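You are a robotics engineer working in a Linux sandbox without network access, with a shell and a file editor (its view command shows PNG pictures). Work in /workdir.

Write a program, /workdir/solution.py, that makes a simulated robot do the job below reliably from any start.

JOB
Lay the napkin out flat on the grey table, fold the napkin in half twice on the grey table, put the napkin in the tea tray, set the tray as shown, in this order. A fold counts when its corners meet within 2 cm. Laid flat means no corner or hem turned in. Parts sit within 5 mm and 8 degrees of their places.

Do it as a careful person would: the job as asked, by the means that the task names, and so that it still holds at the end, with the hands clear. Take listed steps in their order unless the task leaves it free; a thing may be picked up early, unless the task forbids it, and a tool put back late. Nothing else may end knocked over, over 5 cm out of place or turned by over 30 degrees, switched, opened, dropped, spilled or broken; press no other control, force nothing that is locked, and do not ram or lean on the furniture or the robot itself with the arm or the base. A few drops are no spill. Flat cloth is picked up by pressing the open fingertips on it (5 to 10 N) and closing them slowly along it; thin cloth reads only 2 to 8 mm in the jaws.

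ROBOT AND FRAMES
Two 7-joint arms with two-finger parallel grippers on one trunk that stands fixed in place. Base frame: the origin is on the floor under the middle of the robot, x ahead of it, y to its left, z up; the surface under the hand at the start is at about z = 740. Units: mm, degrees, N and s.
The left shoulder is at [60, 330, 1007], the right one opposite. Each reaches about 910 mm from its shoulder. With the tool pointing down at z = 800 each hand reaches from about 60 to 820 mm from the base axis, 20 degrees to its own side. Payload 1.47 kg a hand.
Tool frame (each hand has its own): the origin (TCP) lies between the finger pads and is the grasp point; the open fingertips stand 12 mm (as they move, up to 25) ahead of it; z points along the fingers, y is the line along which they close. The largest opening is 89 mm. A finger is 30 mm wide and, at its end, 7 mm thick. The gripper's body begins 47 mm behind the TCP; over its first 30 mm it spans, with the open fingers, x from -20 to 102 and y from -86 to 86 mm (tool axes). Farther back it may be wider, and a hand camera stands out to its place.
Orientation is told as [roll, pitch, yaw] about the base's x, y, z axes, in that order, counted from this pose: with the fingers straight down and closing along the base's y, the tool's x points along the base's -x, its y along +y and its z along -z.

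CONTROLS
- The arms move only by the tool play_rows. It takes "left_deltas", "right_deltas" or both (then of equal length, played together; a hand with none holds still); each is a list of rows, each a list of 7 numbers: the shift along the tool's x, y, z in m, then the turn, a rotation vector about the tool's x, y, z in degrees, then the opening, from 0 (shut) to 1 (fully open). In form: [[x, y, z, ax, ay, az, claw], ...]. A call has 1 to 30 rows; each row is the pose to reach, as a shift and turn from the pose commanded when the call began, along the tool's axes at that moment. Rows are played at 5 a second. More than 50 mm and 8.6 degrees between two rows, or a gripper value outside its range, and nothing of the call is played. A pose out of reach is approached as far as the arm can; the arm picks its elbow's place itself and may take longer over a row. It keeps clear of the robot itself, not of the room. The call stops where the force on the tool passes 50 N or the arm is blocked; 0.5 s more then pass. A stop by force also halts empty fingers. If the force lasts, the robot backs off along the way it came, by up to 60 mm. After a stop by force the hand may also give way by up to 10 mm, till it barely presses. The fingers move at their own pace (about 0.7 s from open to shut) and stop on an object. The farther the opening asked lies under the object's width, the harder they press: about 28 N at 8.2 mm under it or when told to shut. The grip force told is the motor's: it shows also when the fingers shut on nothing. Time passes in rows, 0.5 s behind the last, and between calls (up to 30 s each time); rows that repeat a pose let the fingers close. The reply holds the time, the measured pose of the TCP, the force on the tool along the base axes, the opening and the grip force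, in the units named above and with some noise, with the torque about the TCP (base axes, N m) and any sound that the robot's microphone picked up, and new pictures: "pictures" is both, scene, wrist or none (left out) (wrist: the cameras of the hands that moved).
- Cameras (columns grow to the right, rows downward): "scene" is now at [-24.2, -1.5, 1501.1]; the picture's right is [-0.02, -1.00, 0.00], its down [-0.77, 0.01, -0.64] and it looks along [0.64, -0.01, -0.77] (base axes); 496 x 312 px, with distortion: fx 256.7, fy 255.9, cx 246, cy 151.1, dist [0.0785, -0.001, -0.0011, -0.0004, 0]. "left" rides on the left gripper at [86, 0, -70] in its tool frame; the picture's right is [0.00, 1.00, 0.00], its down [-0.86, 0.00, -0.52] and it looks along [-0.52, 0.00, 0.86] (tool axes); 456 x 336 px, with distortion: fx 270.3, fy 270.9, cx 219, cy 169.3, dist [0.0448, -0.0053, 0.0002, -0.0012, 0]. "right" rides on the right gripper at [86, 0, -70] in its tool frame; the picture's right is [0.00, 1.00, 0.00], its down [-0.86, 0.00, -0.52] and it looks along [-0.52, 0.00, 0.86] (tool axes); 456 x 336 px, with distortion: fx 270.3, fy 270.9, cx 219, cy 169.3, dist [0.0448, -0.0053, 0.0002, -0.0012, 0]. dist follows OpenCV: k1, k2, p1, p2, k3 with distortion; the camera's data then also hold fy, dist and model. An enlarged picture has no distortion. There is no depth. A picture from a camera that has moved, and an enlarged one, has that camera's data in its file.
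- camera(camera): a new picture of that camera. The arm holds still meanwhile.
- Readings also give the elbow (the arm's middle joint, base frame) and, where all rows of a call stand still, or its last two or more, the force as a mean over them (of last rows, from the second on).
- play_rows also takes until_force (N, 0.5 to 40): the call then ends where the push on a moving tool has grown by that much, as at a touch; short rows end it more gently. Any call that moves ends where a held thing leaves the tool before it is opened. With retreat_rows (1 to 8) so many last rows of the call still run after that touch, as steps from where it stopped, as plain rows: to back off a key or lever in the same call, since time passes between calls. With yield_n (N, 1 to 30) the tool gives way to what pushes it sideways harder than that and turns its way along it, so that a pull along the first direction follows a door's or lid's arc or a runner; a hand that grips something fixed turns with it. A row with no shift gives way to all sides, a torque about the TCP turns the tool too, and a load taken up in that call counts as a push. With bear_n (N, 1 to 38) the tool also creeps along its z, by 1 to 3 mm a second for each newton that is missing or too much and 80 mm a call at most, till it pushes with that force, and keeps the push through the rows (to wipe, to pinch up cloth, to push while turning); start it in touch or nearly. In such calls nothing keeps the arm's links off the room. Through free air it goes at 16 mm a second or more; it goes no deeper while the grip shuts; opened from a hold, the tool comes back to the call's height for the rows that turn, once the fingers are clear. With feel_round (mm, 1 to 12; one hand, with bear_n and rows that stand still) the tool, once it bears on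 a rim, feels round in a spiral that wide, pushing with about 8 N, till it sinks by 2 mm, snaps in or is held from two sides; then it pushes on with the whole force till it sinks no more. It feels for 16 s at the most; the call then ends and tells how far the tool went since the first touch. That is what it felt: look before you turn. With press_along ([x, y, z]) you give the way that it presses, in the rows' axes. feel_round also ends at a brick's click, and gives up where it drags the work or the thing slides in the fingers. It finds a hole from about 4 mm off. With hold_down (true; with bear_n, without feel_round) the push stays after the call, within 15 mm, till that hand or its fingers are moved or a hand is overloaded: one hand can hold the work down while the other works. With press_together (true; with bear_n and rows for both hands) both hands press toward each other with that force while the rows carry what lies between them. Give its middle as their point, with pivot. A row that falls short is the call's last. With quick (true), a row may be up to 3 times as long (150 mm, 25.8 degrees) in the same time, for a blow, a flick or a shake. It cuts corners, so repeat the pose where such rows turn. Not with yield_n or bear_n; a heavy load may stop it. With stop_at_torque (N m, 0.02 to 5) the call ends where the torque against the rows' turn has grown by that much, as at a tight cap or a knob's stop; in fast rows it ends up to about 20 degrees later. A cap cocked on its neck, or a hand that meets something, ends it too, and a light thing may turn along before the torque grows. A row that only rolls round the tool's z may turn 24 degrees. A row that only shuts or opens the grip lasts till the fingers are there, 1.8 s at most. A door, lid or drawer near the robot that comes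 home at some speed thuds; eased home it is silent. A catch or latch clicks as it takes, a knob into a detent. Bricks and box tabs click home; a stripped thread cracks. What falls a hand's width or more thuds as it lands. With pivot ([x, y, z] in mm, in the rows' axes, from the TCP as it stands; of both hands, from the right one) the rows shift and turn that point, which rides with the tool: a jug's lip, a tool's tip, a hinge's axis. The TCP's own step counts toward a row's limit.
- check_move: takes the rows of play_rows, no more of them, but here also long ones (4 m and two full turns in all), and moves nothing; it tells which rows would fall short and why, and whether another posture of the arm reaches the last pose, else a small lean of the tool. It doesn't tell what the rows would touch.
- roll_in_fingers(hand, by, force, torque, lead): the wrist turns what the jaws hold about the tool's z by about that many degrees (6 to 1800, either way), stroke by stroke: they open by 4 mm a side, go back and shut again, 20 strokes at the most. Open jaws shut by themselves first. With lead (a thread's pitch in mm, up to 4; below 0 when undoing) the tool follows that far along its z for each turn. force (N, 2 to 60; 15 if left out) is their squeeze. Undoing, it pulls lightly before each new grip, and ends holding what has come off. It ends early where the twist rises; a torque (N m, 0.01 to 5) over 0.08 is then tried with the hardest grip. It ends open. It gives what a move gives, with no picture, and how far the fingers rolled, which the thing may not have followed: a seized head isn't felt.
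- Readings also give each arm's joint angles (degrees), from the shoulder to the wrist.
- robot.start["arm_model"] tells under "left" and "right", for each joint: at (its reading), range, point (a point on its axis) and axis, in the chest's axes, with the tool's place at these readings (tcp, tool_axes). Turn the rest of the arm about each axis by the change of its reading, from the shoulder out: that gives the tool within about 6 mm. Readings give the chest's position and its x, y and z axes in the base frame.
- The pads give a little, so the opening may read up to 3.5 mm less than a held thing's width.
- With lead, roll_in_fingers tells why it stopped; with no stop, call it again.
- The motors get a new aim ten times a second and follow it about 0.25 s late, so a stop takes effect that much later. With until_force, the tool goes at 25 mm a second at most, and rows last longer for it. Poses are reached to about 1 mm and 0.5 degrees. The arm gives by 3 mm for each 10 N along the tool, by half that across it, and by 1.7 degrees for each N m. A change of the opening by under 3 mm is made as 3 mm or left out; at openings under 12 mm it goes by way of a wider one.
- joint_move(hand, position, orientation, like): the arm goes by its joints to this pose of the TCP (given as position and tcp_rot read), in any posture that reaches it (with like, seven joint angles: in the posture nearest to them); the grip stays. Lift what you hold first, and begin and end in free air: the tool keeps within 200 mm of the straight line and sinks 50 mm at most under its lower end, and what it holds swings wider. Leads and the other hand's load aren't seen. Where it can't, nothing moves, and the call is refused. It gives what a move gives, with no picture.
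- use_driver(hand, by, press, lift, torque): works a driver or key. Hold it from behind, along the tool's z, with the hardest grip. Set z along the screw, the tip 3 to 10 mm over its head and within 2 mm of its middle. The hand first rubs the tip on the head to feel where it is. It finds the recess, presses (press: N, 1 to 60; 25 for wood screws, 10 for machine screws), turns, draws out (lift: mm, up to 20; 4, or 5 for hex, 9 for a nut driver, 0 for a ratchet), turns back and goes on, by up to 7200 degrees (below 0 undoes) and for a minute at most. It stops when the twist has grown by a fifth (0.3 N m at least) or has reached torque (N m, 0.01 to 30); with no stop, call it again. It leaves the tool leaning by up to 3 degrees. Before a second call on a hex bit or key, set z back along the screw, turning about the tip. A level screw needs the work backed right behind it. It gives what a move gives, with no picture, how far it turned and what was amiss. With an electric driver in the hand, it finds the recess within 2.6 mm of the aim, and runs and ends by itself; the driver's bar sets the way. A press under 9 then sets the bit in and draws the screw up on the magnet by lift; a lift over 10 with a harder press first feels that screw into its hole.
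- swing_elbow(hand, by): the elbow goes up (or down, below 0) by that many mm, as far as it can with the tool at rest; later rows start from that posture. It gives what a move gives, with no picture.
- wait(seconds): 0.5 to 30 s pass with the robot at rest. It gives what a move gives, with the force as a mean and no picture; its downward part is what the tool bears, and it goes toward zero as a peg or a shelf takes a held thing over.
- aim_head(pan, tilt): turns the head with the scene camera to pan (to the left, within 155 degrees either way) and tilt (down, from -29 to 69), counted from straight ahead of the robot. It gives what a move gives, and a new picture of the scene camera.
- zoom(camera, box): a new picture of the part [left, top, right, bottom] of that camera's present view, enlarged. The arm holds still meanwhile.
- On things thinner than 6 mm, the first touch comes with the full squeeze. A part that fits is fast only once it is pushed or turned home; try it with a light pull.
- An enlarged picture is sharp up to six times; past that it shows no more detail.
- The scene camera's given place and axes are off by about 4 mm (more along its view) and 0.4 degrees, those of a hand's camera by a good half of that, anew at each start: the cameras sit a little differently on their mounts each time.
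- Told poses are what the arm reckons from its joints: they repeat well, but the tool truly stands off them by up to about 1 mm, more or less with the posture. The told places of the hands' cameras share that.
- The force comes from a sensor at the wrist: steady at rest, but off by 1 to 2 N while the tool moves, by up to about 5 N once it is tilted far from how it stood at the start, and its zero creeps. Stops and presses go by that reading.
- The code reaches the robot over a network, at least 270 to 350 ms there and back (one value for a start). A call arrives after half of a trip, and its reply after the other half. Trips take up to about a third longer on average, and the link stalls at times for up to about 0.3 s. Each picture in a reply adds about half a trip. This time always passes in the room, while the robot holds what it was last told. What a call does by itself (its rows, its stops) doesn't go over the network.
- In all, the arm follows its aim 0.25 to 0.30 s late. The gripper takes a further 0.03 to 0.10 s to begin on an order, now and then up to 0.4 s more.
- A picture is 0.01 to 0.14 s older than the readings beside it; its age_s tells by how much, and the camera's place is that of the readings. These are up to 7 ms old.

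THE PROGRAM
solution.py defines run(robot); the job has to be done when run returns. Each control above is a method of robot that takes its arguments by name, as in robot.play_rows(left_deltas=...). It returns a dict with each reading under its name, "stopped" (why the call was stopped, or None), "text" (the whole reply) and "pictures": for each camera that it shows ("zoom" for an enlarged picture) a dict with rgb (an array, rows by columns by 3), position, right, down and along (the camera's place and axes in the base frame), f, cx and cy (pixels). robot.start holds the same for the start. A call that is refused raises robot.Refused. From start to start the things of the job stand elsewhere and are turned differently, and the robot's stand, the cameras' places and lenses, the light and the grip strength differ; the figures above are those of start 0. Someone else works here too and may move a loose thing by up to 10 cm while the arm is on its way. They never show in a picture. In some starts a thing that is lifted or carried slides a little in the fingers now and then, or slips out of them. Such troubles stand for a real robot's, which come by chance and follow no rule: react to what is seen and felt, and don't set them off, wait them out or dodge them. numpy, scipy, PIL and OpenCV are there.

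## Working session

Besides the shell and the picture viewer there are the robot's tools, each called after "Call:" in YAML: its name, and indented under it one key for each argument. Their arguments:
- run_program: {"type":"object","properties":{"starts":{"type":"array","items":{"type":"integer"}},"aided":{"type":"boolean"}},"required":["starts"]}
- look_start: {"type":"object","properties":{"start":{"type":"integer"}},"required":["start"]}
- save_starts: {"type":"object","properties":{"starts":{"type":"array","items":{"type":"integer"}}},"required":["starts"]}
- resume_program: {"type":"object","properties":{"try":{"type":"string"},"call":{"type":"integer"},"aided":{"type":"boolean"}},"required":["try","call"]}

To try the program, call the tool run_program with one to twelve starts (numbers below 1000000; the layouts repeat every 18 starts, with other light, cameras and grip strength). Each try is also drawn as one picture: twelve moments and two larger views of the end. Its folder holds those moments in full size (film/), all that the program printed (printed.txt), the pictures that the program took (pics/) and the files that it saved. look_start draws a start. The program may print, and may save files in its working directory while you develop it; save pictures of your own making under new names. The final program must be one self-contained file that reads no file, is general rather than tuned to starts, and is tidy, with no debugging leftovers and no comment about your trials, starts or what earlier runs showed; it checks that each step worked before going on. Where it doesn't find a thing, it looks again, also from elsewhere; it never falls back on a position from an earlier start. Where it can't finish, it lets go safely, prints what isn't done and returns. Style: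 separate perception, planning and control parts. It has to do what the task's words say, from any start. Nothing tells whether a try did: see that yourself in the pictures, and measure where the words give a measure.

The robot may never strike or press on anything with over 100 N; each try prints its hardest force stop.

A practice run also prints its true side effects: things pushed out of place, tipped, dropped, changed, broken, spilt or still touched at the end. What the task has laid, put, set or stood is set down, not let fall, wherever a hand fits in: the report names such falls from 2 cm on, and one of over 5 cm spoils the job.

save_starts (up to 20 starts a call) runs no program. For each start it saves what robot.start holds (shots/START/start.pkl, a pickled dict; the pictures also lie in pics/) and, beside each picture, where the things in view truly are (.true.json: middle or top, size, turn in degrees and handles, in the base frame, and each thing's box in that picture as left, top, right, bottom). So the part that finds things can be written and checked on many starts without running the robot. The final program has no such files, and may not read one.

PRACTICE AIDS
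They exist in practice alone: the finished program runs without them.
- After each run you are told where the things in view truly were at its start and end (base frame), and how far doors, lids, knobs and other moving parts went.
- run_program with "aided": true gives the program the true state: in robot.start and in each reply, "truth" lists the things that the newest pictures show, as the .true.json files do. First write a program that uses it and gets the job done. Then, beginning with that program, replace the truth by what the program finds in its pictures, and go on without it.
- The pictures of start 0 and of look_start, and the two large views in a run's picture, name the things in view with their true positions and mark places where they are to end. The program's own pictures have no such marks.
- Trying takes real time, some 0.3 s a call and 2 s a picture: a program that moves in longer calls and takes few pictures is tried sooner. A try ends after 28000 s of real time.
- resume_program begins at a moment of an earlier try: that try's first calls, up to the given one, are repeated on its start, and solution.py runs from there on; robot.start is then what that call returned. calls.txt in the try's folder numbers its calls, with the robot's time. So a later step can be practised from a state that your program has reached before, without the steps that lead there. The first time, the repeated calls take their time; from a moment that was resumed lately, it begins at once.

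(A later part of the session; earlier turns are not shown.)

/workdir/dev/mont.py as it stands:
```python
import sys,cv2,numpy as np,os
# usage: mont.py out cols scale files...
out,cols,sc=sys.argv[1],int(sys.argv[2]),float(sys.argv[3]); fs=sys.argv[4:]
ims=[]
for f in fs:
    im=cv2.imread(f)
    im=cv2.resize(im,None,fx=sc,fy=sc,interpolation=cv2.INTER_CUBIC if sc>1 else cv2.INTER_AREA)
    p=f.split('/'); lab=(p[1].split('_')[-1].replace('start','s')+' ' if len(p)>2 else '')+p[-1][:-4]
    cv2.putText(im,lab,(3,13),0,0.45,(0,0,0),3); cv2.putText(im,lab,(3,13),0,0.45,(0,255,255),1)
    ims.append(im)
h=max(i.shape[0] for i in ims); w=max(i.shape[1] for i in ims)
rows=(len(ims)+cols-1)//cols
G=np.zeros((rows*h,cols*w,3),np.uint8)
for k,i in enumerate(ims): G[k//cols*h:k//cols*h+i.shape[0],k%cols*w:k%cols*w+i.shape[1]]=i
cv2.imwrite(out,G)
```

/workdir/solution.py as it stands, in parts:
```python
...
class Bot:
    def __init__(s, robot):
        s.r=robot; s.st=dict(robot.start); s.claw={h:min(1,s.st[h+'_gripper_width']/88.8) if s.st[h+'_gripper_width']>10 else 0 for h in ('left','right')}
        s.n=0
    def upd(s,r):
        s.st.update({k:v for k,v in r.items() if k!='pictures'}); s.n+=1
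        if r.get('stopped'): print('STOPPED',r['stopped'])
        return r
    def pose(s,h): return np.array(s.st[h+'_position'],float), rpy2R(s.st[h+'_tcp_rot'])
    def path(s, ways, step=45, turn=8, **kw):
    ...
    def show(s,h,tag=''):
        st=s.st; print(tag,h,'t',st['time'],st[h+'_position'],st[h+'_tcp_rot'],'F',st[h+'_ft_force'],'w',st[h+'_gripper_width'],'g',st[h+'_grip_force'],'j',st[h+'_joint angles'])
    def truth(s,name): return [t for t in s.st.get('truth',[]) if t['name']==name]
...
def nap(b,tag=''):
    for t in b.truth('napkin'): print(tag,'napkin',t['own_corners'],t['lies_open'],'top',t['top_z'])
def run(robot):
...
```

View /workdir/tmp/a.png

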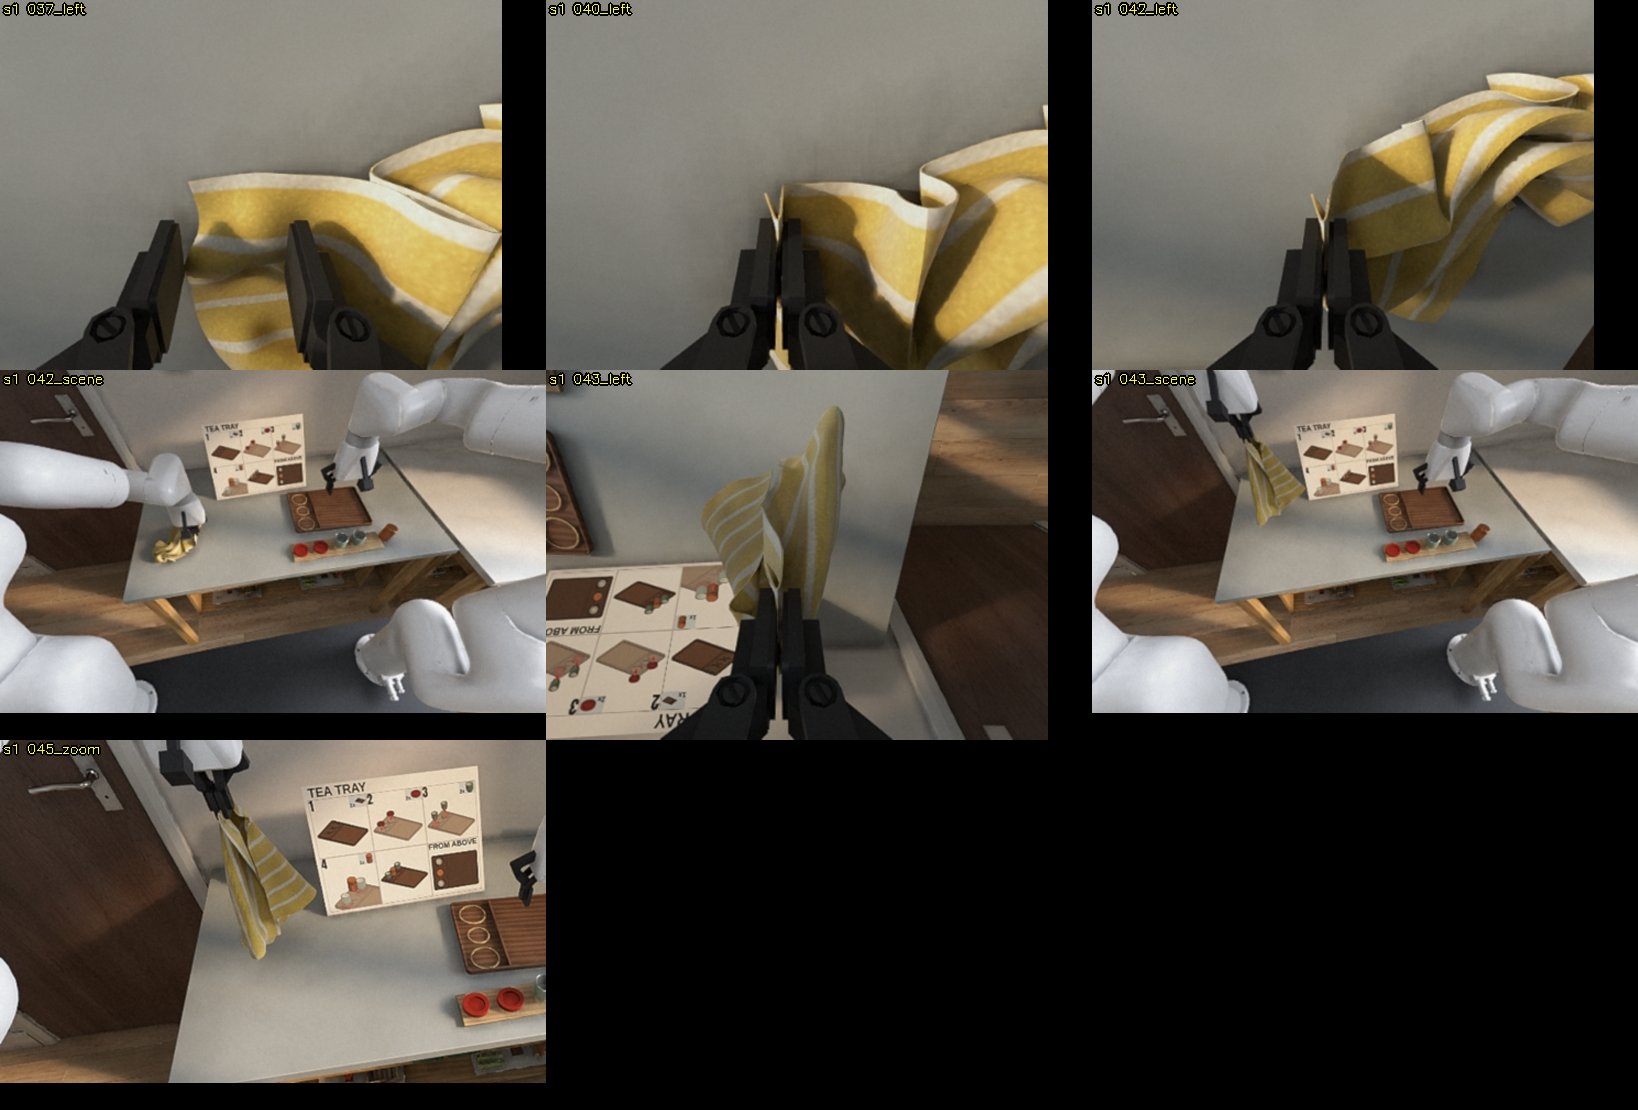

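```bash
cd /workdir; grep -v STOPPED runs/005_start1/printed.txt | grep -E "left t" | cut -c1-130; cat runs/005_start1/calls.txt | head -12
```

```text
1 left t 6.0 [450.1, 30.6, 752.4] [0.0, 0.0, 0.1] F [0.1, -0.2, 0.5] w 88.8 g 0.3 j [30.9, 25.0, 6.4, 123.6, -5.2, 31.6, -138.7]
   after left t 7.2 [450.1, 30.5, 752.5] [0.0, 0.0, 0.0] F [0.0, -0.3, 0.2] w 88.8 g 0.0 j [31.0, 25.0, 6.4, 123.6, -5.2, 31.6, -1
0.8 left t 12.6 [450.5, 29.9, 758.4] [0.0, 0.0, 0.1] F [0.2, 0.0, 0.3] w 70.8 g 0.9 j [30.3, 24.3, 7.1, 123.5, -5.4, 32.5, -138.6]
   after left t 13.8 [450.3, 29.9, 758.4] [0.0, 0.0, 0.0] F [0.0, -0.1, 0.2] w 70.8 g 0.0 j [30.3, 24.3, 7.1, 123.5, -5.4, 32.5, -
0.6 left t 19.0 [449.9, 29.9, 762.4] [0.0, 0.0, 0.1] F [0.0, 0.3, 1.2] w 52.8 g 0.0 j [29.8, 23.7, 7.7, 123.6, -5.6, 33.0, -138.3]
   after left t 20.3 [449.8, 29.8, 762.4] [0.0, 0.0, 0.0] F [0.0, 0.1, 0.7] w 52.8 g 0.0 j [29.8, 23.7, 7.7, 123.6, -5.7, 33.0, -1
0.45 left t 25.4 [450.6, 30.0, 764.0] [0.0, 0.0, 0.1] F [0.3, -0.1, 0.8] w 40.0 g 0.0 j [29.4, 23.5, 8.1, 123.5, -5.9, 33.3, -138.
   after left t 26.7 [450.5, 30.1, 764.0] [0.0, 0.0, 0.0] F [0.0, 0.0, 0.5] w 40.0 g 0.1 j [29.4, 23.5, 8.1, 123.5, -5.9, 33.3, -1
0.3 left t 31.8 [450.0, 30.0, 765.1] [0.0, 0.0, 0.1] F [0.0, 0.2, 0.6] w 26.7 g 0.1 j [29.0, 23.4, 8.5, 123.5, -6.1, 33.4, -138.0]
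   after left t 33.1 [450.0, 29.9, 765.1] [0.0, 0.0, 0.0] F [0.0, -0.2, 0.3] w 26.7 g 0.0 j [29.0, 23.4, 8.5, 123.5, -6.1, 33.4, -
0.15 left t 38.1 [449.6, 30.1, 765.3] [0.0, -0.1, 0.0] F [-0.1, 0.2, 1.0] w 13.6 g 0.4 j [28.7, 23.3, 8.9, 123.7, -6.4, 33.3, -137
   after left t 39.4 [449.6, 30.0, 765.4] [-0.1, -0.1, 0.0] F [-0.1, 0.1, 0.4] w 13.6 g 0.1 j [28.7, 23.3, 8.9, 123.7, -6.4, 33.2,
0 left t 44.0 [450.6, 29.6, 764.6] [0.0, 0.3, 0.0] F [0.0, -0.3, 0.0] w 0.0 g 22.8 j [28.1, 23.7, 9.3, 123.1, -6.4, 33.9, -137.9]
   after left t 45.3 [450.6, 29.5, 764.5] [0.0, 0.3, 0.0] F [0.0, 0.1, 0.2] w 0.0 g 22.5 j [28.1, 23.7, 9.3, 123.1, -6.4, 33.9, -1
touch left t 50.3 [543.0, 166.1, 764.9] [0.4, 0.1, 0.1] F [-0.1, -0.2, 1.1] w 44.4 g 0.1 j [13.1, 26.0, 5.8, 119.1, -5.0, 35.3, -1
lift left t 57.7 [540.7, 166.6, 846.4] [-0.1, 0.1, -0.3] F [0.1, -0.1, 0.2] w 2.0 g 28.1 j [10.9, 16.1, 8.2, 117.8, -3.0, 46.4, -1
lift left t 60.4 [544.6, 167.2, 1199.5] [0.0, 0.4, -0.4] F [0.1, -0.2, -0.6] w 2.0 g 27.3 j [11.0, 16.1, 10.5, 57.4, -2.9, 107.1, 
1 1.9 s play_rows
2 3.4 s play_rows
3 6.0 s play_rows
4 7.2 s wait
5 8.8 s play_rows
6 10.3 s play_rows
7 12.6 s play_rows
8 13.8 s wait
9 15.4 s play_rows
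10 16.9 s play_rows
11 19.0 s play_rows
12 20.3 s wait
```

```bash
cd /workdir; cat > dev/base.py <<'E'
import numpy as np, cv2, pickle, json, time
from scipy.spatial.transform import Rotation as Rot

TABLE=740.0
SH={'left':np.array([60,330,1007.]),'right':np.array([60,-330,1007.])}
def unit(a): a=np.radians(a); return np.array([np.cos(a),np.sin(a)])
def azim(v): return float(np.degrees(np.arctan2(v[1],v[0])))
def wrap(a,c=0): return (a-c+180)%360-180+c
def axes(heading,lean=(0,0)):
    return (Rot.from_rotvec([lean[1],-lean[0],0],degrees=True)*Rot.from_euler('z',heading,degrees=True)).as_matrix()@np.diag([1.,-1,-1])
def angles(R):
    z=R[:,2]; h=np.hypot(z[0],z[1]); lean=np.degrees(np.arctan2(h,-z[2]))*z[:2]/max(h,1e-9)
    x=Rot.from_rotvec([lean[1],-lean[0],0],degrees=True).inv().apply(R[:,0])
    return azim(x),lean
def tiplen(w): return 25.2-62+np.sqrt(62**2-((w-13)/2)**2)
def W(p,heading,lean=(0,0),w=0): return np.array([*p,heading,*lean,w],float)   # TCP waypoint
def T(p,heading,lean=(0,0),w=0):  # waypoint given by the lowest edge of the fingertips
    R=axes(heading,lean); 
    q=np.array(p,float)-R[:,2]*tiplen(w); q[2]+=13*abs(R[2,0])+(w/2+5)*abs(R[2,1])
    return W(q,heading,lean,w)

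class Bot:
    def __init__(s, robot):
        s.r=robot; s.st=dict(robot.start); s.w={h:s.st[h+'_gripper_width'] if s.st[h+'_grip_force']<10 else 0 for h in SH}
        s.pics=dict(robot.start.get('pictures') or {}); s.n=0
    def upd(s,r):
        s.st.update({k:v for k,v in r.items() if k!='pictures'}); s.pics.update(r.get('pictures') or {}); s.n+=1
        if r.get('stopped') and 'as much as was asked' not in r['stopped']: print('STOPPED',s.n,r['stopped'])
        for l in r['text'].split('\n'):
            if 'reach' in l or 'sound' in l or 'heard' in l: print('NOTE',s.n,l)
        return r
    def frame(s,h):
        R=Rot.from_euler('xyz',s.st[h+'_tcp_rot'],degrees=True).as_matrix()@np.diag([-1.,1,-1])
        p=np.array(s.st[h+'_position'],float); F=np.array(s.st[h+'_ft_force'])
        if np.linalg.norm(F)>2.5: p=p-R@(R.T@F*[.15,.15,.3])
        return p,R
    def way(s,h):
        p,R=s.frame(h); hd,lean=angles(R)
        return W(p,wrap(hd,azim(p-SH[h])),lean,s.w[h])
    def path(s, ways, step=45, turn=8, **kw):
        hs=list(ways); cur={h:s.way(h) for h in hs}; rows={h:[] for h in hs}
        for k in range(len(ways[hs[0]])):
            nx={h:np.array(ways[h][k],float) for h in hs}
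            n=1
            for h in hs:
                nx[h][3]=wrap(nx[h][3],azim(nx[h][:3]-SH[h]))
                d=nx[h]-cur[h]
                n=max(n,int(np.ceil(np.linalg.norm(d[:3])/step)),int(np.ceil(np.linalg.norm(d[3:6])/turn)))
            for h in hs: rows[h]+=[cur[h]+(nx[h]-cur[h])*i/n for i in range(1,n+1)]
            cur=nx
        return s.rows(rows,**kw)
    def rows(s,rows,**kw):
        hs=list(rows); N=len(rows[hs[0]]); base={h:s.frame(h) for h in hs}
        for a in range(0,N,30):
            args={}
            for h in hs:
                p0,R0=base[h]; ch=rows[h][a:a+30]
                args[h+'_deltas']=[[*(R0.T@(w[:3]-p0)/1000).tolist(),*Rot.from_matrix(R0.T@axes(w[3],w[4:6])).as_rotvec(degrees=True).tolist(),float(np.clip(w[6]/88.8,0,1))] for w in ch]
                base[h]=(ch[-1][:3],axes(ch[-1][3],ch[-1][4:6])); s.w[h]=ch[-1][6]
            k=dict(kw)
            if a+30<N: k.pop('pictures',None)
            r=s.upd(s.r.play_rows(**args,**k))
            if r['stopped']: break
        return r
    def go(s,h,*ws,**kw): return s.path({h:list(ws)},**kw)
    def both(s,L,R,**kw): return s.path({'left':L,'right':R},**kw)
    def home(s,h,w):
        az=azim(w[:3]-SH[h]); sg=1 if h=='left' else -1
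        rot=Rot.from_matrix(axes(w[3],w[4:6])@np.diag([-1.,1,-1])).as_euler('xyz',degrees=True)
        return s.upd(s.r.joint_move(hand=h,position=w[:3].tolist(),orientation=rot.tolist(),like=[-sg*az,0,0,100,0,70,sg*wrap(w[3]-az)]))
    def show(s,h,tag=''):
        st=s.st; print(tag,h,'n',s.n,'t',st['time'],st[h+'_position'],np.round(s.way(h)[3:6]),'F',st[h+'_ft_force'],'w',st[h+'_gripper_width'],'j',np.round(st[h+'_joint angles']).astype(int).tolist())
    def truth(s,name): return [t for t in s.st.get('truth',[]) if t['name']==name]
    def wait(s,t): return s.upd(s.r.wait(seconds=t))
    def cam(s,c): return s.upd(s.r.camera(camera=c))['pictures'][c]

def project(pic,P):
    P=np.atleast_2d(np.array(P,float))-pic['position']
    z=P@pic['along']; x=P@pic['right']/z; y=P@pic['down']/z
    if 'dist' in pic:
        k1,k2,p1,p2,k3=pic['dist']; r2=x*x+y*y; s=1+k1*r2+k2*r2**2+k3*r2**3
        x,y=x*s+2*p1*x*y+p2*(r2+2*x*x), y*s+p1*(r2+2*y*y)+2*p2*x*y
    return np.stack([pic['cx']+pic['f']*x,pic['cy']+pic.get('fy',pic['f'])*y],1)
def zoom_at(b,P,half,cam='scene'):
    pic=b.pics.get(cam) or b.cam(cam)
    u=project(pic,P)[0]; d=np.dot(np.array(P)-pic['position'],pic['along']); r=half*pic['f']/d
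    H,Wd=pic['rgb'].shape[:2]
    box=[max(0,u[0]-r*Wd/H),max(0,u[1]-r),min(Wd,u[0]+r*Wd/H),min(H,u[1]+r)]
    return b.upd(b.r.zoom(camera=cam,box=[int(v) for v in box]))['pictures']['zoom']
def nap(b,tag=''):
    for t in b.truth('napkin'):
        print(tag,'n',b.n,'napkin',np.array(t['own_corners']).astype(int).tolist(),t['lies_open'],'top',t['top_z'],{k:v for k,v in t.items() if k not in('name','centre','corners','own_corners','lies_open','top_z')})
        return np.array(t['own_corners'])
def lean_for(h,p,margin=15):
    d=np.array(p[:2])-SH[h][:2]; r=np.linalg.norm(d)
    for th in range(0,62,2):
        t=np.radians(th)
        if np.hypot(r-76*np.cos(t)-272*np.sin(t),p[2]+272*np.cos(t)-76*np.sin(t)-1007)<648-margin: break
    return th*d/r
def view(b,h,c,z=1130,heading=0):
    lean=31*unit(heading); R=axes(heading,lean)
    return W(np.array([c[0],c[1],z])-R@[86,0,-70],heading,lean,88.8)
def top(pic,c,half=260,s=1.0,z=TABLE):
    g=np.arange(-half,half,s); X,Y=np.meshgrid(c[0]-g,c[1]-g,indexing='ij')
    uv=project(pic,np.stack([X.ravel(),Y.ravel(),np.full(X.size,z)],1)).astype(np.float32).reshape(*X.shape,2)
    return cv2.remap(pic['rgb'],uv[...,0],uv[...,1],cv2.INTER_CUBIC)
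def savetop(b,pic,c,name):
    im=top(pic,c)[:,:,::-1].copy()
    for t in b.truth('napkin'):
        for i,q in enumerate(t['own_corners']):
            u=(int(c[1]-q[1]+260),int(c[0]-q[0]+260)); cv2.circle(im,u,7,(0,0,255),1); cv2.putText(im,f'{i}:{int(q[2]-740)}',(u[0]+8,u[1]),0,0.4,(255,0,0),1)
    cv2.imwrite(f'top_{b.n:03d}_{name}.png',im)
def pinch(b,h,p,heading,lean=(0,0),w=36,force=6,z=TABLE,pictures='none'):
    b.go(h,T([p[0],p[1],z+90],heading,lean,w),T([p[0],p[1],z+16],heading,lean,w),pictures=pictures)
    b.go(h,T([p[0],p[1],TABLE-6],heading,lean,w),step=4,until_force=4)
    q=b.way(h); rows=[]
    for ww in [w]*3+list(np.linspace(w,0,8))+[0]*2:
        r=q.copy(); r[6]=ww; rows.append(r)
    b.rows({h:rows},bear_n=force,pictures=pictures); b.show(h,'pinch')
E
cat > dev/e1.py <<'E'
def run(robot):
    b=Bot(robot)
    C=nap(b); tb=np.array(b.truth('grey table')[0]['top']); x0=tb[0]-335; cy=tb[1]
    c=np.array([x0+200,cy+350])
    b.home('right',W([420,-250,1050],0,(0,0),88.8)); b.show('right')
    b.home('left',view(b,'left',c)); b.show('left')
    savetop(b,b.cam('left'),c,'a')
    b.go('left',W([600,380,1000],0,(0,0),40))
    pinch(b,'right',C[3][:2]+[8,12],10,(0,0),pictures='wrist')
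    pinch(b,'left',C[2][:2]+[-14,-10],-90,(0,0),pictures='wrist')
    L=b.way('left'); R=b.way('right'); L[2]+=100; R[2]+=100
    b.both([L],[R],pictures='both'); nap(b)
    b.both([T([x0+250,c[1]+120,1100],-90,(20,0))],[T([x0+250,c[1]-120,1100],90,(30,15))],pictures='both'); nap(b)
    for d in [130,135,140,145]:
        b.both([T([x0+250,c[1]+d,1100],-90,(20,0))],[T([x0+250,c[1]-d,1100],90,(30,15))]); zoom_at(b,[x0+250,c[1],950],250); nap(b); b.show('left'); b.show('right')
        if abs(b.st['left_ft_force'][1])>2: break
E
cat dev/base.py dev/e1.py > solution.py; cat > dev/last.sh <<'E'
#!/bin/bash
# montage of the last run's pictures
cd /workdir; d=$(ls -d runs/* | tail -1); python3 dev/mont.py tmp/a.png ${1:-4} ${2:-0.85} $(ls $d/pics/*.png | tail -n +${3:-4}) $(ls $d/top*.png $d/*/top*.png 2>/dev/null); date
E
chmod +x dev/last.sh
```

```text
(no output)
```

Call:
run_program:
  starts: [1]
  aided: true

```text
start 1: the program ran to its end; ended at 41 s after 14 calls; force stops 0; side effects: tt cloth is still touched; picture: runs/006_start1/film.png
truly, at the start (base frame, mm): napkin middle [562.0, 254.0, 758.0], its own corners [[488.0, 256.0, 741.0], [553.0, 337.0, 747.0], [694.0, 296.0, 741.0], [535.0, 155.0, 741.0]], 33% lying open; grey table top [700.0, -185.0, 740.0], turned 90.0 degrees; tea tray top [642.0, -423.0, 745.0], turned -92.0 degrees; tea tray middle [644.0, -373.0, 749.0], turned -92.0 degrees; red saucer middle [444.0, -207.0, 756.0], turned -89.0 degrees; green tea beaker middle [446.0, -354.0, 774.0], turned -89.0 degrees; red saucer middle [445.0, -282.0, 756.0], turned -89.0 degrees; green tea beaker middle [447.0, -422.0, 774.0], turned -89.0 degrees; copper tea caddy middle [456.0, -545.0, 774.0], turned 178.0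 degrees; cup board middle [446.0, -346.0, 744.0], turned -89.0 degrees
truly, at the end (base frame, mm): napkin middle [615.0, 153.0, 987.0], its own corners [[604.0, 15.0, 839.0], [607.0, 272.0, 847.0], [619.0, 276.0, 1078.0], [626.0, 24.0, 1096.0]], 8% lying open; grey table top [700.0, -185.0, 740.0], turned 90.0 degrees; tea tray top [642.0, -423.0, 745.0], turned -92.0 degrees; tea tray middle [644.0, -373.0, 749.0], turned -92.0 degrees; red saucer middle [444.0, -207.0, 756.0], turned -89.0 degrees; green tea beaker middle [446.0, -354.0, 774.0], turned -89.0 degrees; red saucer middle [445.0, -282.0, 756.0], turned -89.0 degrees; green tea beaker middle [447.0, -422.0, 774.0], turned -89.0 degrees; copper tea caddy middle [456.0, -545.0, 774.0], turned 178.0 degrees; tea tray leaflet middle [892.0, -109.0, 873.0], turned -87.0 degrees
 n 0 napkin [[488, 256, 741], [553, 337, 747], [694, 296, 741], [535, 155, 741]] 0.33 top 792.0 {}
 right n 1 t 4.2 [419.9, -250.5, 1049.5] [0. 0. 0.] F [-0.2, 0.0, -0.1] w 88.8 j [10, -22, 2, 125, 1, 77, 12]
 left n 2 t 9.0 [527.2, 165.0, 1025.2] [-0. 31. -0.] F [0.0, -0.1, 0.0] w 88.8 j [49, -16, -25, 133, -32, 37, 45]
pinch right n 7 t 22.7 [544.0, 167.5, 766.2] [10.  0.  0.] F [-0.7, -0.7, 5.7] w 7.6 j [38, 60, 14, 59, -14, 61, 42]
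pinch left n 10 t 32.6 [681.0, 286.9, 766.3] [-90.   0.  -0.] F [-0.4, 0.2, 6.0] w 1.5 j [21, 46, -22, 88, 21, 50, -99]
 n 11 napkin [[480, 265, 742], [548, 338, 744], [681, 270, 815], [531, 158, 830]] 0.37 top 852.0 {}
 n 12 napkin [[603, 12, 840], [603, 263, 847], [624, 269, 1080], [626, 34, 1096]] 0.12 top 1119.0 {}
 n 14 napkin [[604, 15, 839], [590, 269, 848], [619, 276, 1078], [626, 24, 1096]] 0.09 top 1123.0 {}
 left n 14 t 40.1 [605.7, 294.6, 1124.1] [-90.  20.  -0.] F [-0.2, -2.2, -0.2] w 1.5 j [33, -2, -28, 100, -3, 62, -84]
 right n 14 t 40.1 [602.9, 29.4, 1125.7] [90. 30. 15.] F [0.1, 1.7, -0.3] w 2.4 j [10, 11, 27, 92, -14, 46, -48]
```

```bash
/workdir/dev/last.sh 4 0.8; cd /workdir; ls $(ls -d runs/* | tail -1); cat $(ls -d runs/* | tail -1)/printed.txt | head -8
```

```text
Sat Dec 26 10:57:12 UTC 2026
calls.txt
film
film.png
pics
printed.txt
solution.py
top_003_a.png
 n 0 napkin [[488, 256, 741], [553, 337, 747], [694, 296, 741], [535, 155, 741]] 0.33 top 792.0 {}
 right n 1 t 4.2 [419.9, -250.5, 1049.5] [0. 0. 0.] F [-0.2, 0.0, -0.1] w 88.8 j [10, -22, 2, 125, 1, 77, 12]
 left n 2 t 9.0 [527.2, 165.0, 1025.2] [-0. 31. -0.] F [0.0, -0.1, 0.0] w 88.8 j [49, -16, -25, 133, -32, 37, 45]
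pinch right n 7 t 22.7 [544.0, 167.5, 766.2] [10.  0.  0.] F [-0.7, -0.7, 5.7] w 7.6 j [38, 60, 14, 59, -14, 61, 42]
pinch left n 10 t 32.6 [681.0, 286.9, 766.3] [-90.   0.  -0.] F [-0.4, 0.2, 6.0] w 1.5 j [21, 46, -22, 88, 21, 50, -99]
 n 11 napkin [[480, 265, 742], [548, 338, 744], [681, 270, 815], [531, 158, 830]] 0.37 top 852.0 {}
 n 12 napkin [[603, 12, 840], [603, 263, 847], [624, 269, 1080], [626, 34, 1096]] 0.12 top 1119.0 {}
 n 14 napkin [[604, 15, 839], [590, 269, 848], [619, 276, 1078], [626, 24, 1096]] 0.09 top 1123.0 {}
```

View /workdir/tmp/a.png

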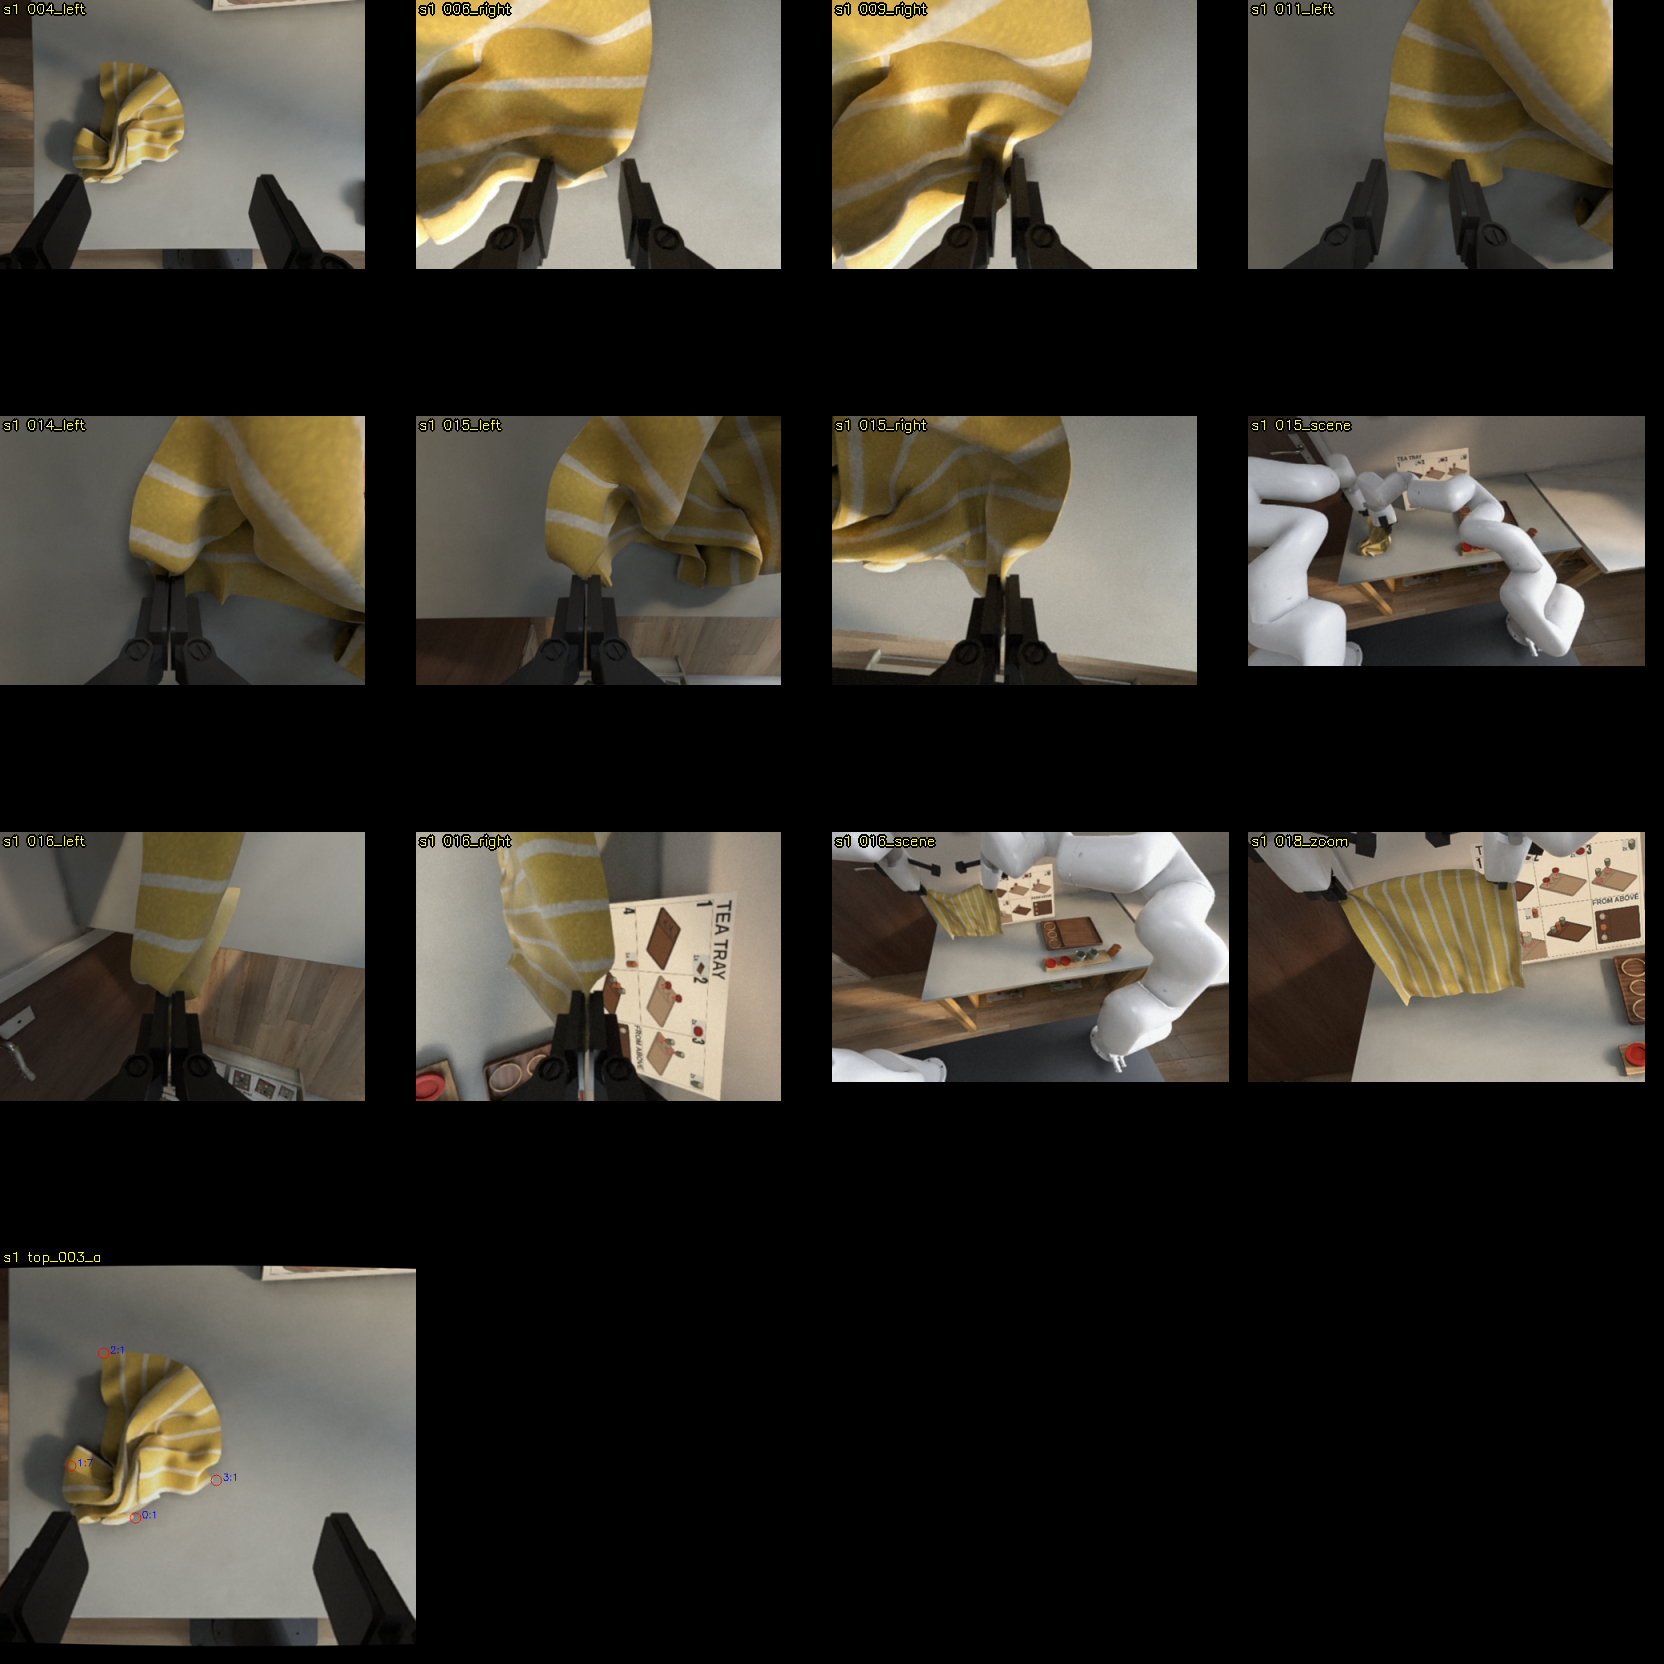

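```bash
cd /workdir; cat > dev/e1.py <<'E'
def run(robot):
    b=Bot(robot)
    x0=365; cy=-185
    c=np.array([x0+200,cy+350]); d=128
    def pair(u,z,d=d,w=0,ln=30): return T([x0+u,c[1]+d,TABLE+z],-90,(ln,0),w),T([x0+u,c[1]-d,TABLE+z],90,(ln,10),w)
    ws=[pair(340,300),pair(310,250),pair(230,160),pair(150,80),pair(90,30),pair(40,8)]
    b.both([w[0] for w in ws[:1]],[w[1] for w in ws[:1]]); b.wait(1.5); nap(b)
    b.both([w[0] for w in ws[1:]],[w[1] for w in ws[1:]],step=25); zoom_at(b,[*c,740],220); nap(b); b.show('left'); b.show('right')
    ws=[pair(40,10,w=30),pair(20,25,w=30),pair(0,100,w=30)]
    b.both([w[0] for w in ws],[w[1] for w in ws],step=15)
    b.both([view(b,'left',c)],[W([420,-250,1050],0,(0,0),88.8)])
    savetop(b,b.cam('left'),c,'a'); nap(b)
E
cat dev/base.py dev/e1.py > solution.py
```

```text
(no output)
```

Call:
resume_program:
  try: "runs/006_start1"
  call: 14
  aided: true

```text
start 1: the program ran to its end; ended at 58 s after 8 calls; force stops 0; side effects: none; picture: runs/007_start1/film.png
truly, at the start (base frame, mm): napkin middle [562.0, 254.0, 758.0], its own corners [[488.0, 256.0, 741.0], [553.0, 337.0, 747.0], [694.0, 296.0, 741.0], [535.0, 155.0, 741.0]], 33% lying open; grey table top [700.0, -185.0, 740.0], turned 90.0 degrees; tea tray top [642.0, -423.0, 745.0], turned -92.0 degrees; tea tray middle [644.0, -373.0, 749.0], turned -92.0 degrees; red saucer middle [444.0, -207.0, 756.0], turned -89.0 degrees; green tea beaker middle [446.0, -354.0, 774.0], turned -89.0 degrees; red saucer middle [445.0, -282.0, 756.0], turned -89.0 degrees; green tea beaker middle [447.0, -422.0, 774.0], turned -89.0 degrees; copper tea caddy middle [456.0, -545.0, 774.0], turned 178.0 degrees; cup board middle [446.0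, -346.0, 744.0], turned -89.0 degrees
truly, at the end (base frame, mm): napkin middle [518.0, 158.0, 741.0], its own corners [[669.0, 18.0, 741.0], [641.0, 282.0, 741.0], [424.0, 289.0, 744.0], [422.0, 22.0, 742.0]], 89% lying open; grey table top [700.0, -185.0, 740.0], turned 90.0 degrees; tea tray top [642.0, -423.0, 745.0], turned -92.0 degrees; tea tray middle [644.0, -373.0, 749.0], turned -92.0 degrees; red saucer middle [444.0, -207.0, 756.0], turned -89.0 degrees; green tea beaker middle [446.0, -354.0, 774.0], turned -89.0 degrees; red saucer middle [445.0, -282.0, 756.0], turned -89.0 degrees; green tea beaker middle [447.0, -422.0, 774.0], turned -89.0 degrees; copper tea caddy middle [456.0, -545.0, 774.0], turned 178.0 degrees; cup board middle [446.0, -346.0, 744.0], turned -89.0 degrees
 n 2 napkin [[701, 15, 779], [696, 273, 787], [715, 280, 1020], [715, 25, 1039]] 0.09 top 1063.0 {}
 n 5 napkin [[669, 18, 741], [641, 282, 741], [427, 267, 741], [416, 25, 743]] 0.87 top 767.0 {}
 left n 5 t 50.8 [393.6, 291.7, 771.3] [-90.  30.   0.] F [0.1, -0.2, 0.2] w 1.5 j [4, 1, 0, 154, -160, 5, 74]
 right n 5 t 50.8 [393.3, 33.4, 772.3] [90. 30. 10.] F [0.3, 0.2, 0.5] w 2.4 j [44, 19, 2, 133, -93, 15, 45]
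 n 8 napkin [[669, 18, 741], [641, 282, 741], [424, 289, 744], [422, 22, 742]] 0.89 top 756.0 {}
```

```bash
cd /workdir; d=$(ls -d runs/* | tail -1); ls $d $d/pics;  python3 dev/mont.py tmp/a.png 2 1 $d/pics/*zoom.png $d/top*.png
```

```text
runs/007_start1:
calls.txt
film
film.png
pics
printed.txt
solution.py
top_008_a.png

runs/007_start1/pics:
021_zoom.json
021_zoom.png
027_scene.json
027_scene.png
028_zoom.json
028_zoom.png
032_left.json
032_left.png
```

View /workdir/tmp/a.png

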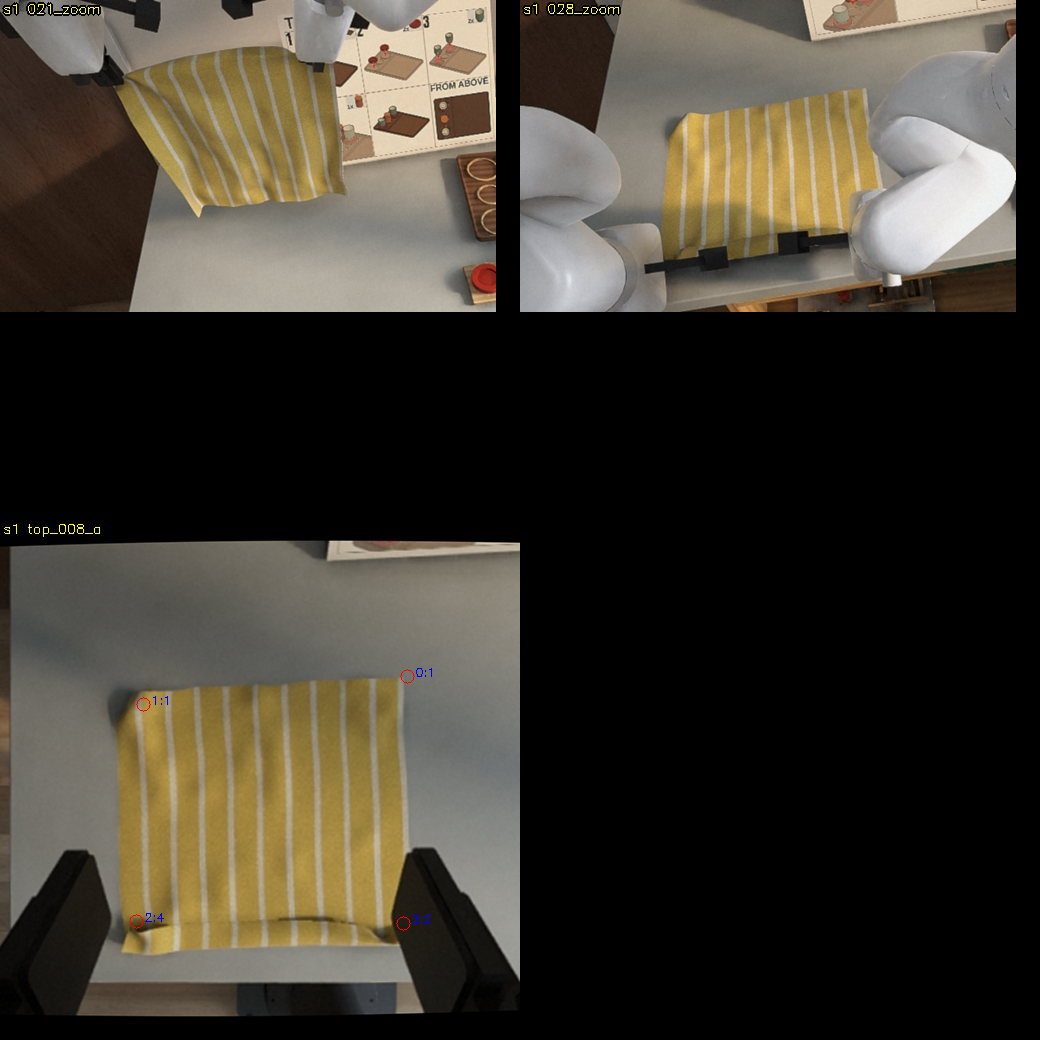

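```bash
cd /workdir; cat >> dev/base.py <<'E'
def view2(b,h,c,z=1130,heading=0):
    w=view(b,h,c,z,heading); w[0]-=45; return w
PARK=W([420,-250,1050],0,(0,0),88.8)
E
cat > dev/e1.py <<'E'
def run(robot):
    b=Bot(robot)
    x0=365; cy=-185
    c=np.array([x0+170,cy+350]); d=128
    def pair(u,z,d=d,w=0,ln=0): return T([x0+u,c[1]+d,TABLE+z],-90,(ln,0),w),T([x0+u,c[1]-d,TABLE+z],90,(ln,10),w)
    def mv(ws,**k): return b.both([w[0] for w in ws],[w[1] for w in ws],**k)
    mv([pair(-60,330),pair(-60,60)]); nap(b); b.show('left'); b.show('right')
    mv([pair(60,50),pair(280,25),pair(325,6)],step=25); zoom_at(b,[*c,740],220); nap(b); b.show('left'); b.show('right')
    mv([pair(325,6,w=30),pair(325,6,w=30),pair(325,100,w=30)],step=15)
    b.both([view2(b,'left',c)],[PARK])
    savetop(b,b.cam('left'),c,'a'); nap(b)
E
cat dev/base.py dev/e1.py > solution.py
```

```text
(no output)
```

Call:
resume_program:
  try: "runs/006_start1"
  call: 14
  aided: true

```text
start 1: the program ran to its end; ended at 56 s after 7 calls; force stops 0; side effects: none; picture: runs/008_start1/film.png
truly, at the start (base frame, mm): napkin middle [562.0, 254.0, 758.0], its own corners [[488.0, 256.0, 741.0], [553.0, 337.0, 747.0], [694.0, 296.0, 741.0], [535.0, 155.0, 741.0]], 33% lying open; grey table top [700.0, -185.0, 740.0], turned 90.0 degrees; tea tray top [642.0, -423.0, 745.0], turned -92.0 degrees; tea tray middle [644.0, -373.0, 749.0], turned -92.0 degrees; red saucer middle [444.0, -207.0, 756.0], turned -89.0 degrees; green tea beaker middle [446.0, -354.0, 774.0], turned -89.0 degrees; red saucer middle [445.0, -282.0, 756.0], turned -89.0 degrees; green tea beaker middle [447.0, -422.0, 774.0], turned -89.0 degrees; copper tea caddy middle [456.0, -545.0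, 774.0], turned 178.0 degrees; cup board middle [446.0, -346.0, 744.0], turned -89.0 degrees
truly, at the end (base frame, mm): napkin middle [573.0, 160.0, 741.0], its own corners [[421.0, 17.0, 741.0], [441.0, 309.0, 741.0], [705.0, 297.0, 741.0], [711.0, 27.0, 741.0]], 94% lying open; grey table top [700.0, -185.0, 740.0], turned 90.0 degrees; tea tray top [642.0, -423.0, 745.0], turned -92.0 degrees; tea tray middle [644.0, -373.0, 749.0], turned -92.0 degrees; red saucer middle [444.0, -207.0, 756.0], turned -89.0 degrees; green tea beaker middle [446.0, -354.0, 774.0], turned -89.0 degrees; red saucer middle [445.0, -282.0, 756.0], turned -89.0 degrees; green tea beaker middle [447.0, -422.0, 774.0], turned -89.0 degrees; copper tea caddy middle [456.0, -545.0, 774.0], turned 178.0 degrees; cup board middle [446.0, -346.0, 744.0], turned -89.0 degrees
 n 1 napkin [[283, 24, 533], [290, 282, 547], [305, 273, 776], [312, 33, 789]] 0.12 top 813.0 {}
 left n 1 t 45.0 [305.0, 293.0, 825.6] [-90.  -0.   0.] F [-0.1, -0.2, 0.0] w 1.5 j [29, -34, -25, 171, -20, 42, -67]
 right n 1 t 45.0 [306.2, 33.4, 827.1] [90.  0. 10.] F [0.1, -0.4, -0.2] w 2.0 j [19, 4, 35, 142, 8, 27, -43]
 n 4 napkin [[421, 17, 741], [442, 309, 741], [683, 292, 741], [700, 32, 741]] 0.92 top 759.0 {}
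 left n 4 t 49.1 [690.3, 291.6, 770.2] [-90.   0.   0.] F [-0.2, -0.4, 0.0] w 1.5 j [22, 48, -25, 85, 23, 52, -100]
 right n 4 t 49.1 [689.6, 34.4, 772.7] [90.  0. 10.] F [0.2, -0.2, -0.3] w 2.0 j [18, 67, 21, 50, -11, 61, -59]
 n 7 napkin [[421, 17, 741], [441, 309, 741], [705, 297, 741], [711, 27, 741]] 0.94 top 754.0 {}
```

```bash
cd /workdir; d=$(ls -d runs/* | tail -1); python3 dev/mont.py tmp/a.png 2 1 $(ls $d/pics/*zoom.png | tail -1) $d/top*.png
```

```text
(no output)
```

View /workdir/tmp/a.png

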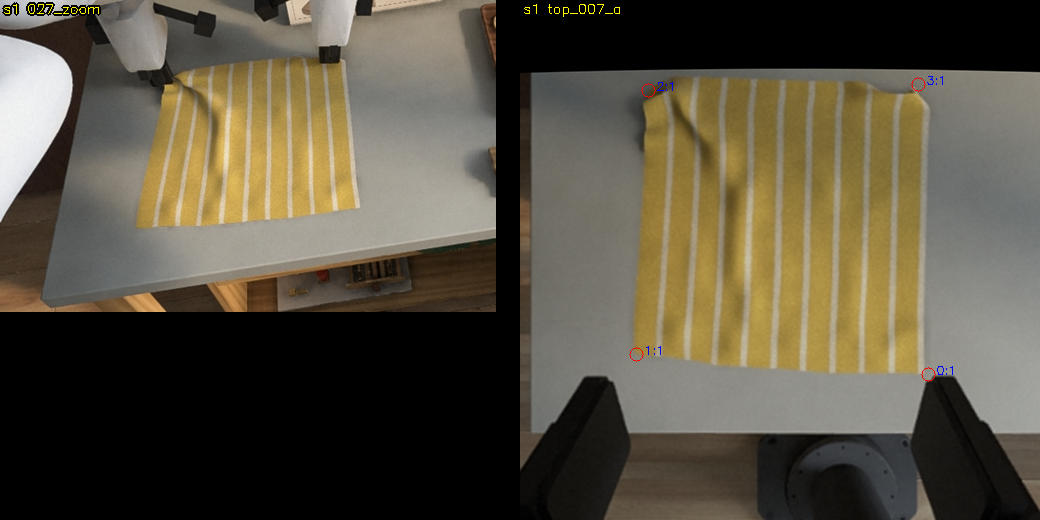

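```bash
cd /workdir; cat >> dev/base.py <<'E'
def pinch2(b,specs,force=6,pictures='none'):
    """specs: hand -> (p,heading,lean,w)"""
    b.path({h:[T([p[0],p[1],TABLE+70],hd,ln,w),T([p[0],p[1],TABLE+12],hd,ln,w)] for h,(p,hd,ln,w) in specs.items()})
    for h,(p,hd,ln,w) in specs.items():
        b.go(h,T([p[0],p[1],TABLE+10],hd,ln,w),pictures=pictures)
        b.go(h,T([p[0],p[1],TABLE-6],hd,ln,w),step=4,until_force=4)
        q=b.way(h); rows=[]
        for ww in [w]*3+list(np.linspace(w,0,6))+[0]*2:
            r=q.copy(); r[6]=ww; rows.append(r)
        b.rows({h:rows},bear_n=force,pictures=pictures); b.show(h,'pinch')
E
cat > dev/e1.py <<'E'
def run(robot):
    b=Bot(robot)
    C=nap(b); c=C.mean(0)[:2]
    e=(C[1]-C[0])[:2]; e/=np.linalg.norm(e); n=np.array([e[1],-e[0]]); a=azim(e)
    w=20
    pL=C[1][:2]-14*e+n*(14-w/2); pR=C[0][:2]+14*e+n*(22-w/2)
    pinch2(b,{'left':(pL,a+180,(0,0),w),'right':(pR,a,(0,0),w)},pictures='wrist')
    def pair(s,z,w=0,ln=0): return T([*(pL+n*s),TABLE+z],a+180,ln*n,w),T([*(pR+n*s),TABLE+z],a,ln*n,w)
    def mv(ws,**k): return b.both([w[0] for w in ws],[w[1] for w in ws],**k)
    mv([pair(15,40)],pictures='wrist'); nap(b)
    mv([pair(100,100),pair(180,95),pair(275,20),pair(280,10)],step=25,pictures='wrist'); nap(b)
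    mv([pair(280,10,w=30),pair(280,10,w=30),pair(280,100,w=30)],step=15)
    b.both([view2(b,'left',c)],[PARK])
    savetop(b,b.cam('left'),c,'a'); nap(b)
E
cat dev/base.py dev/e1.py > solution.py; tail -2 runs/008_start1/calls.txt
```

```text
20 55.9 s play_rows
21 56.2 s camera
```

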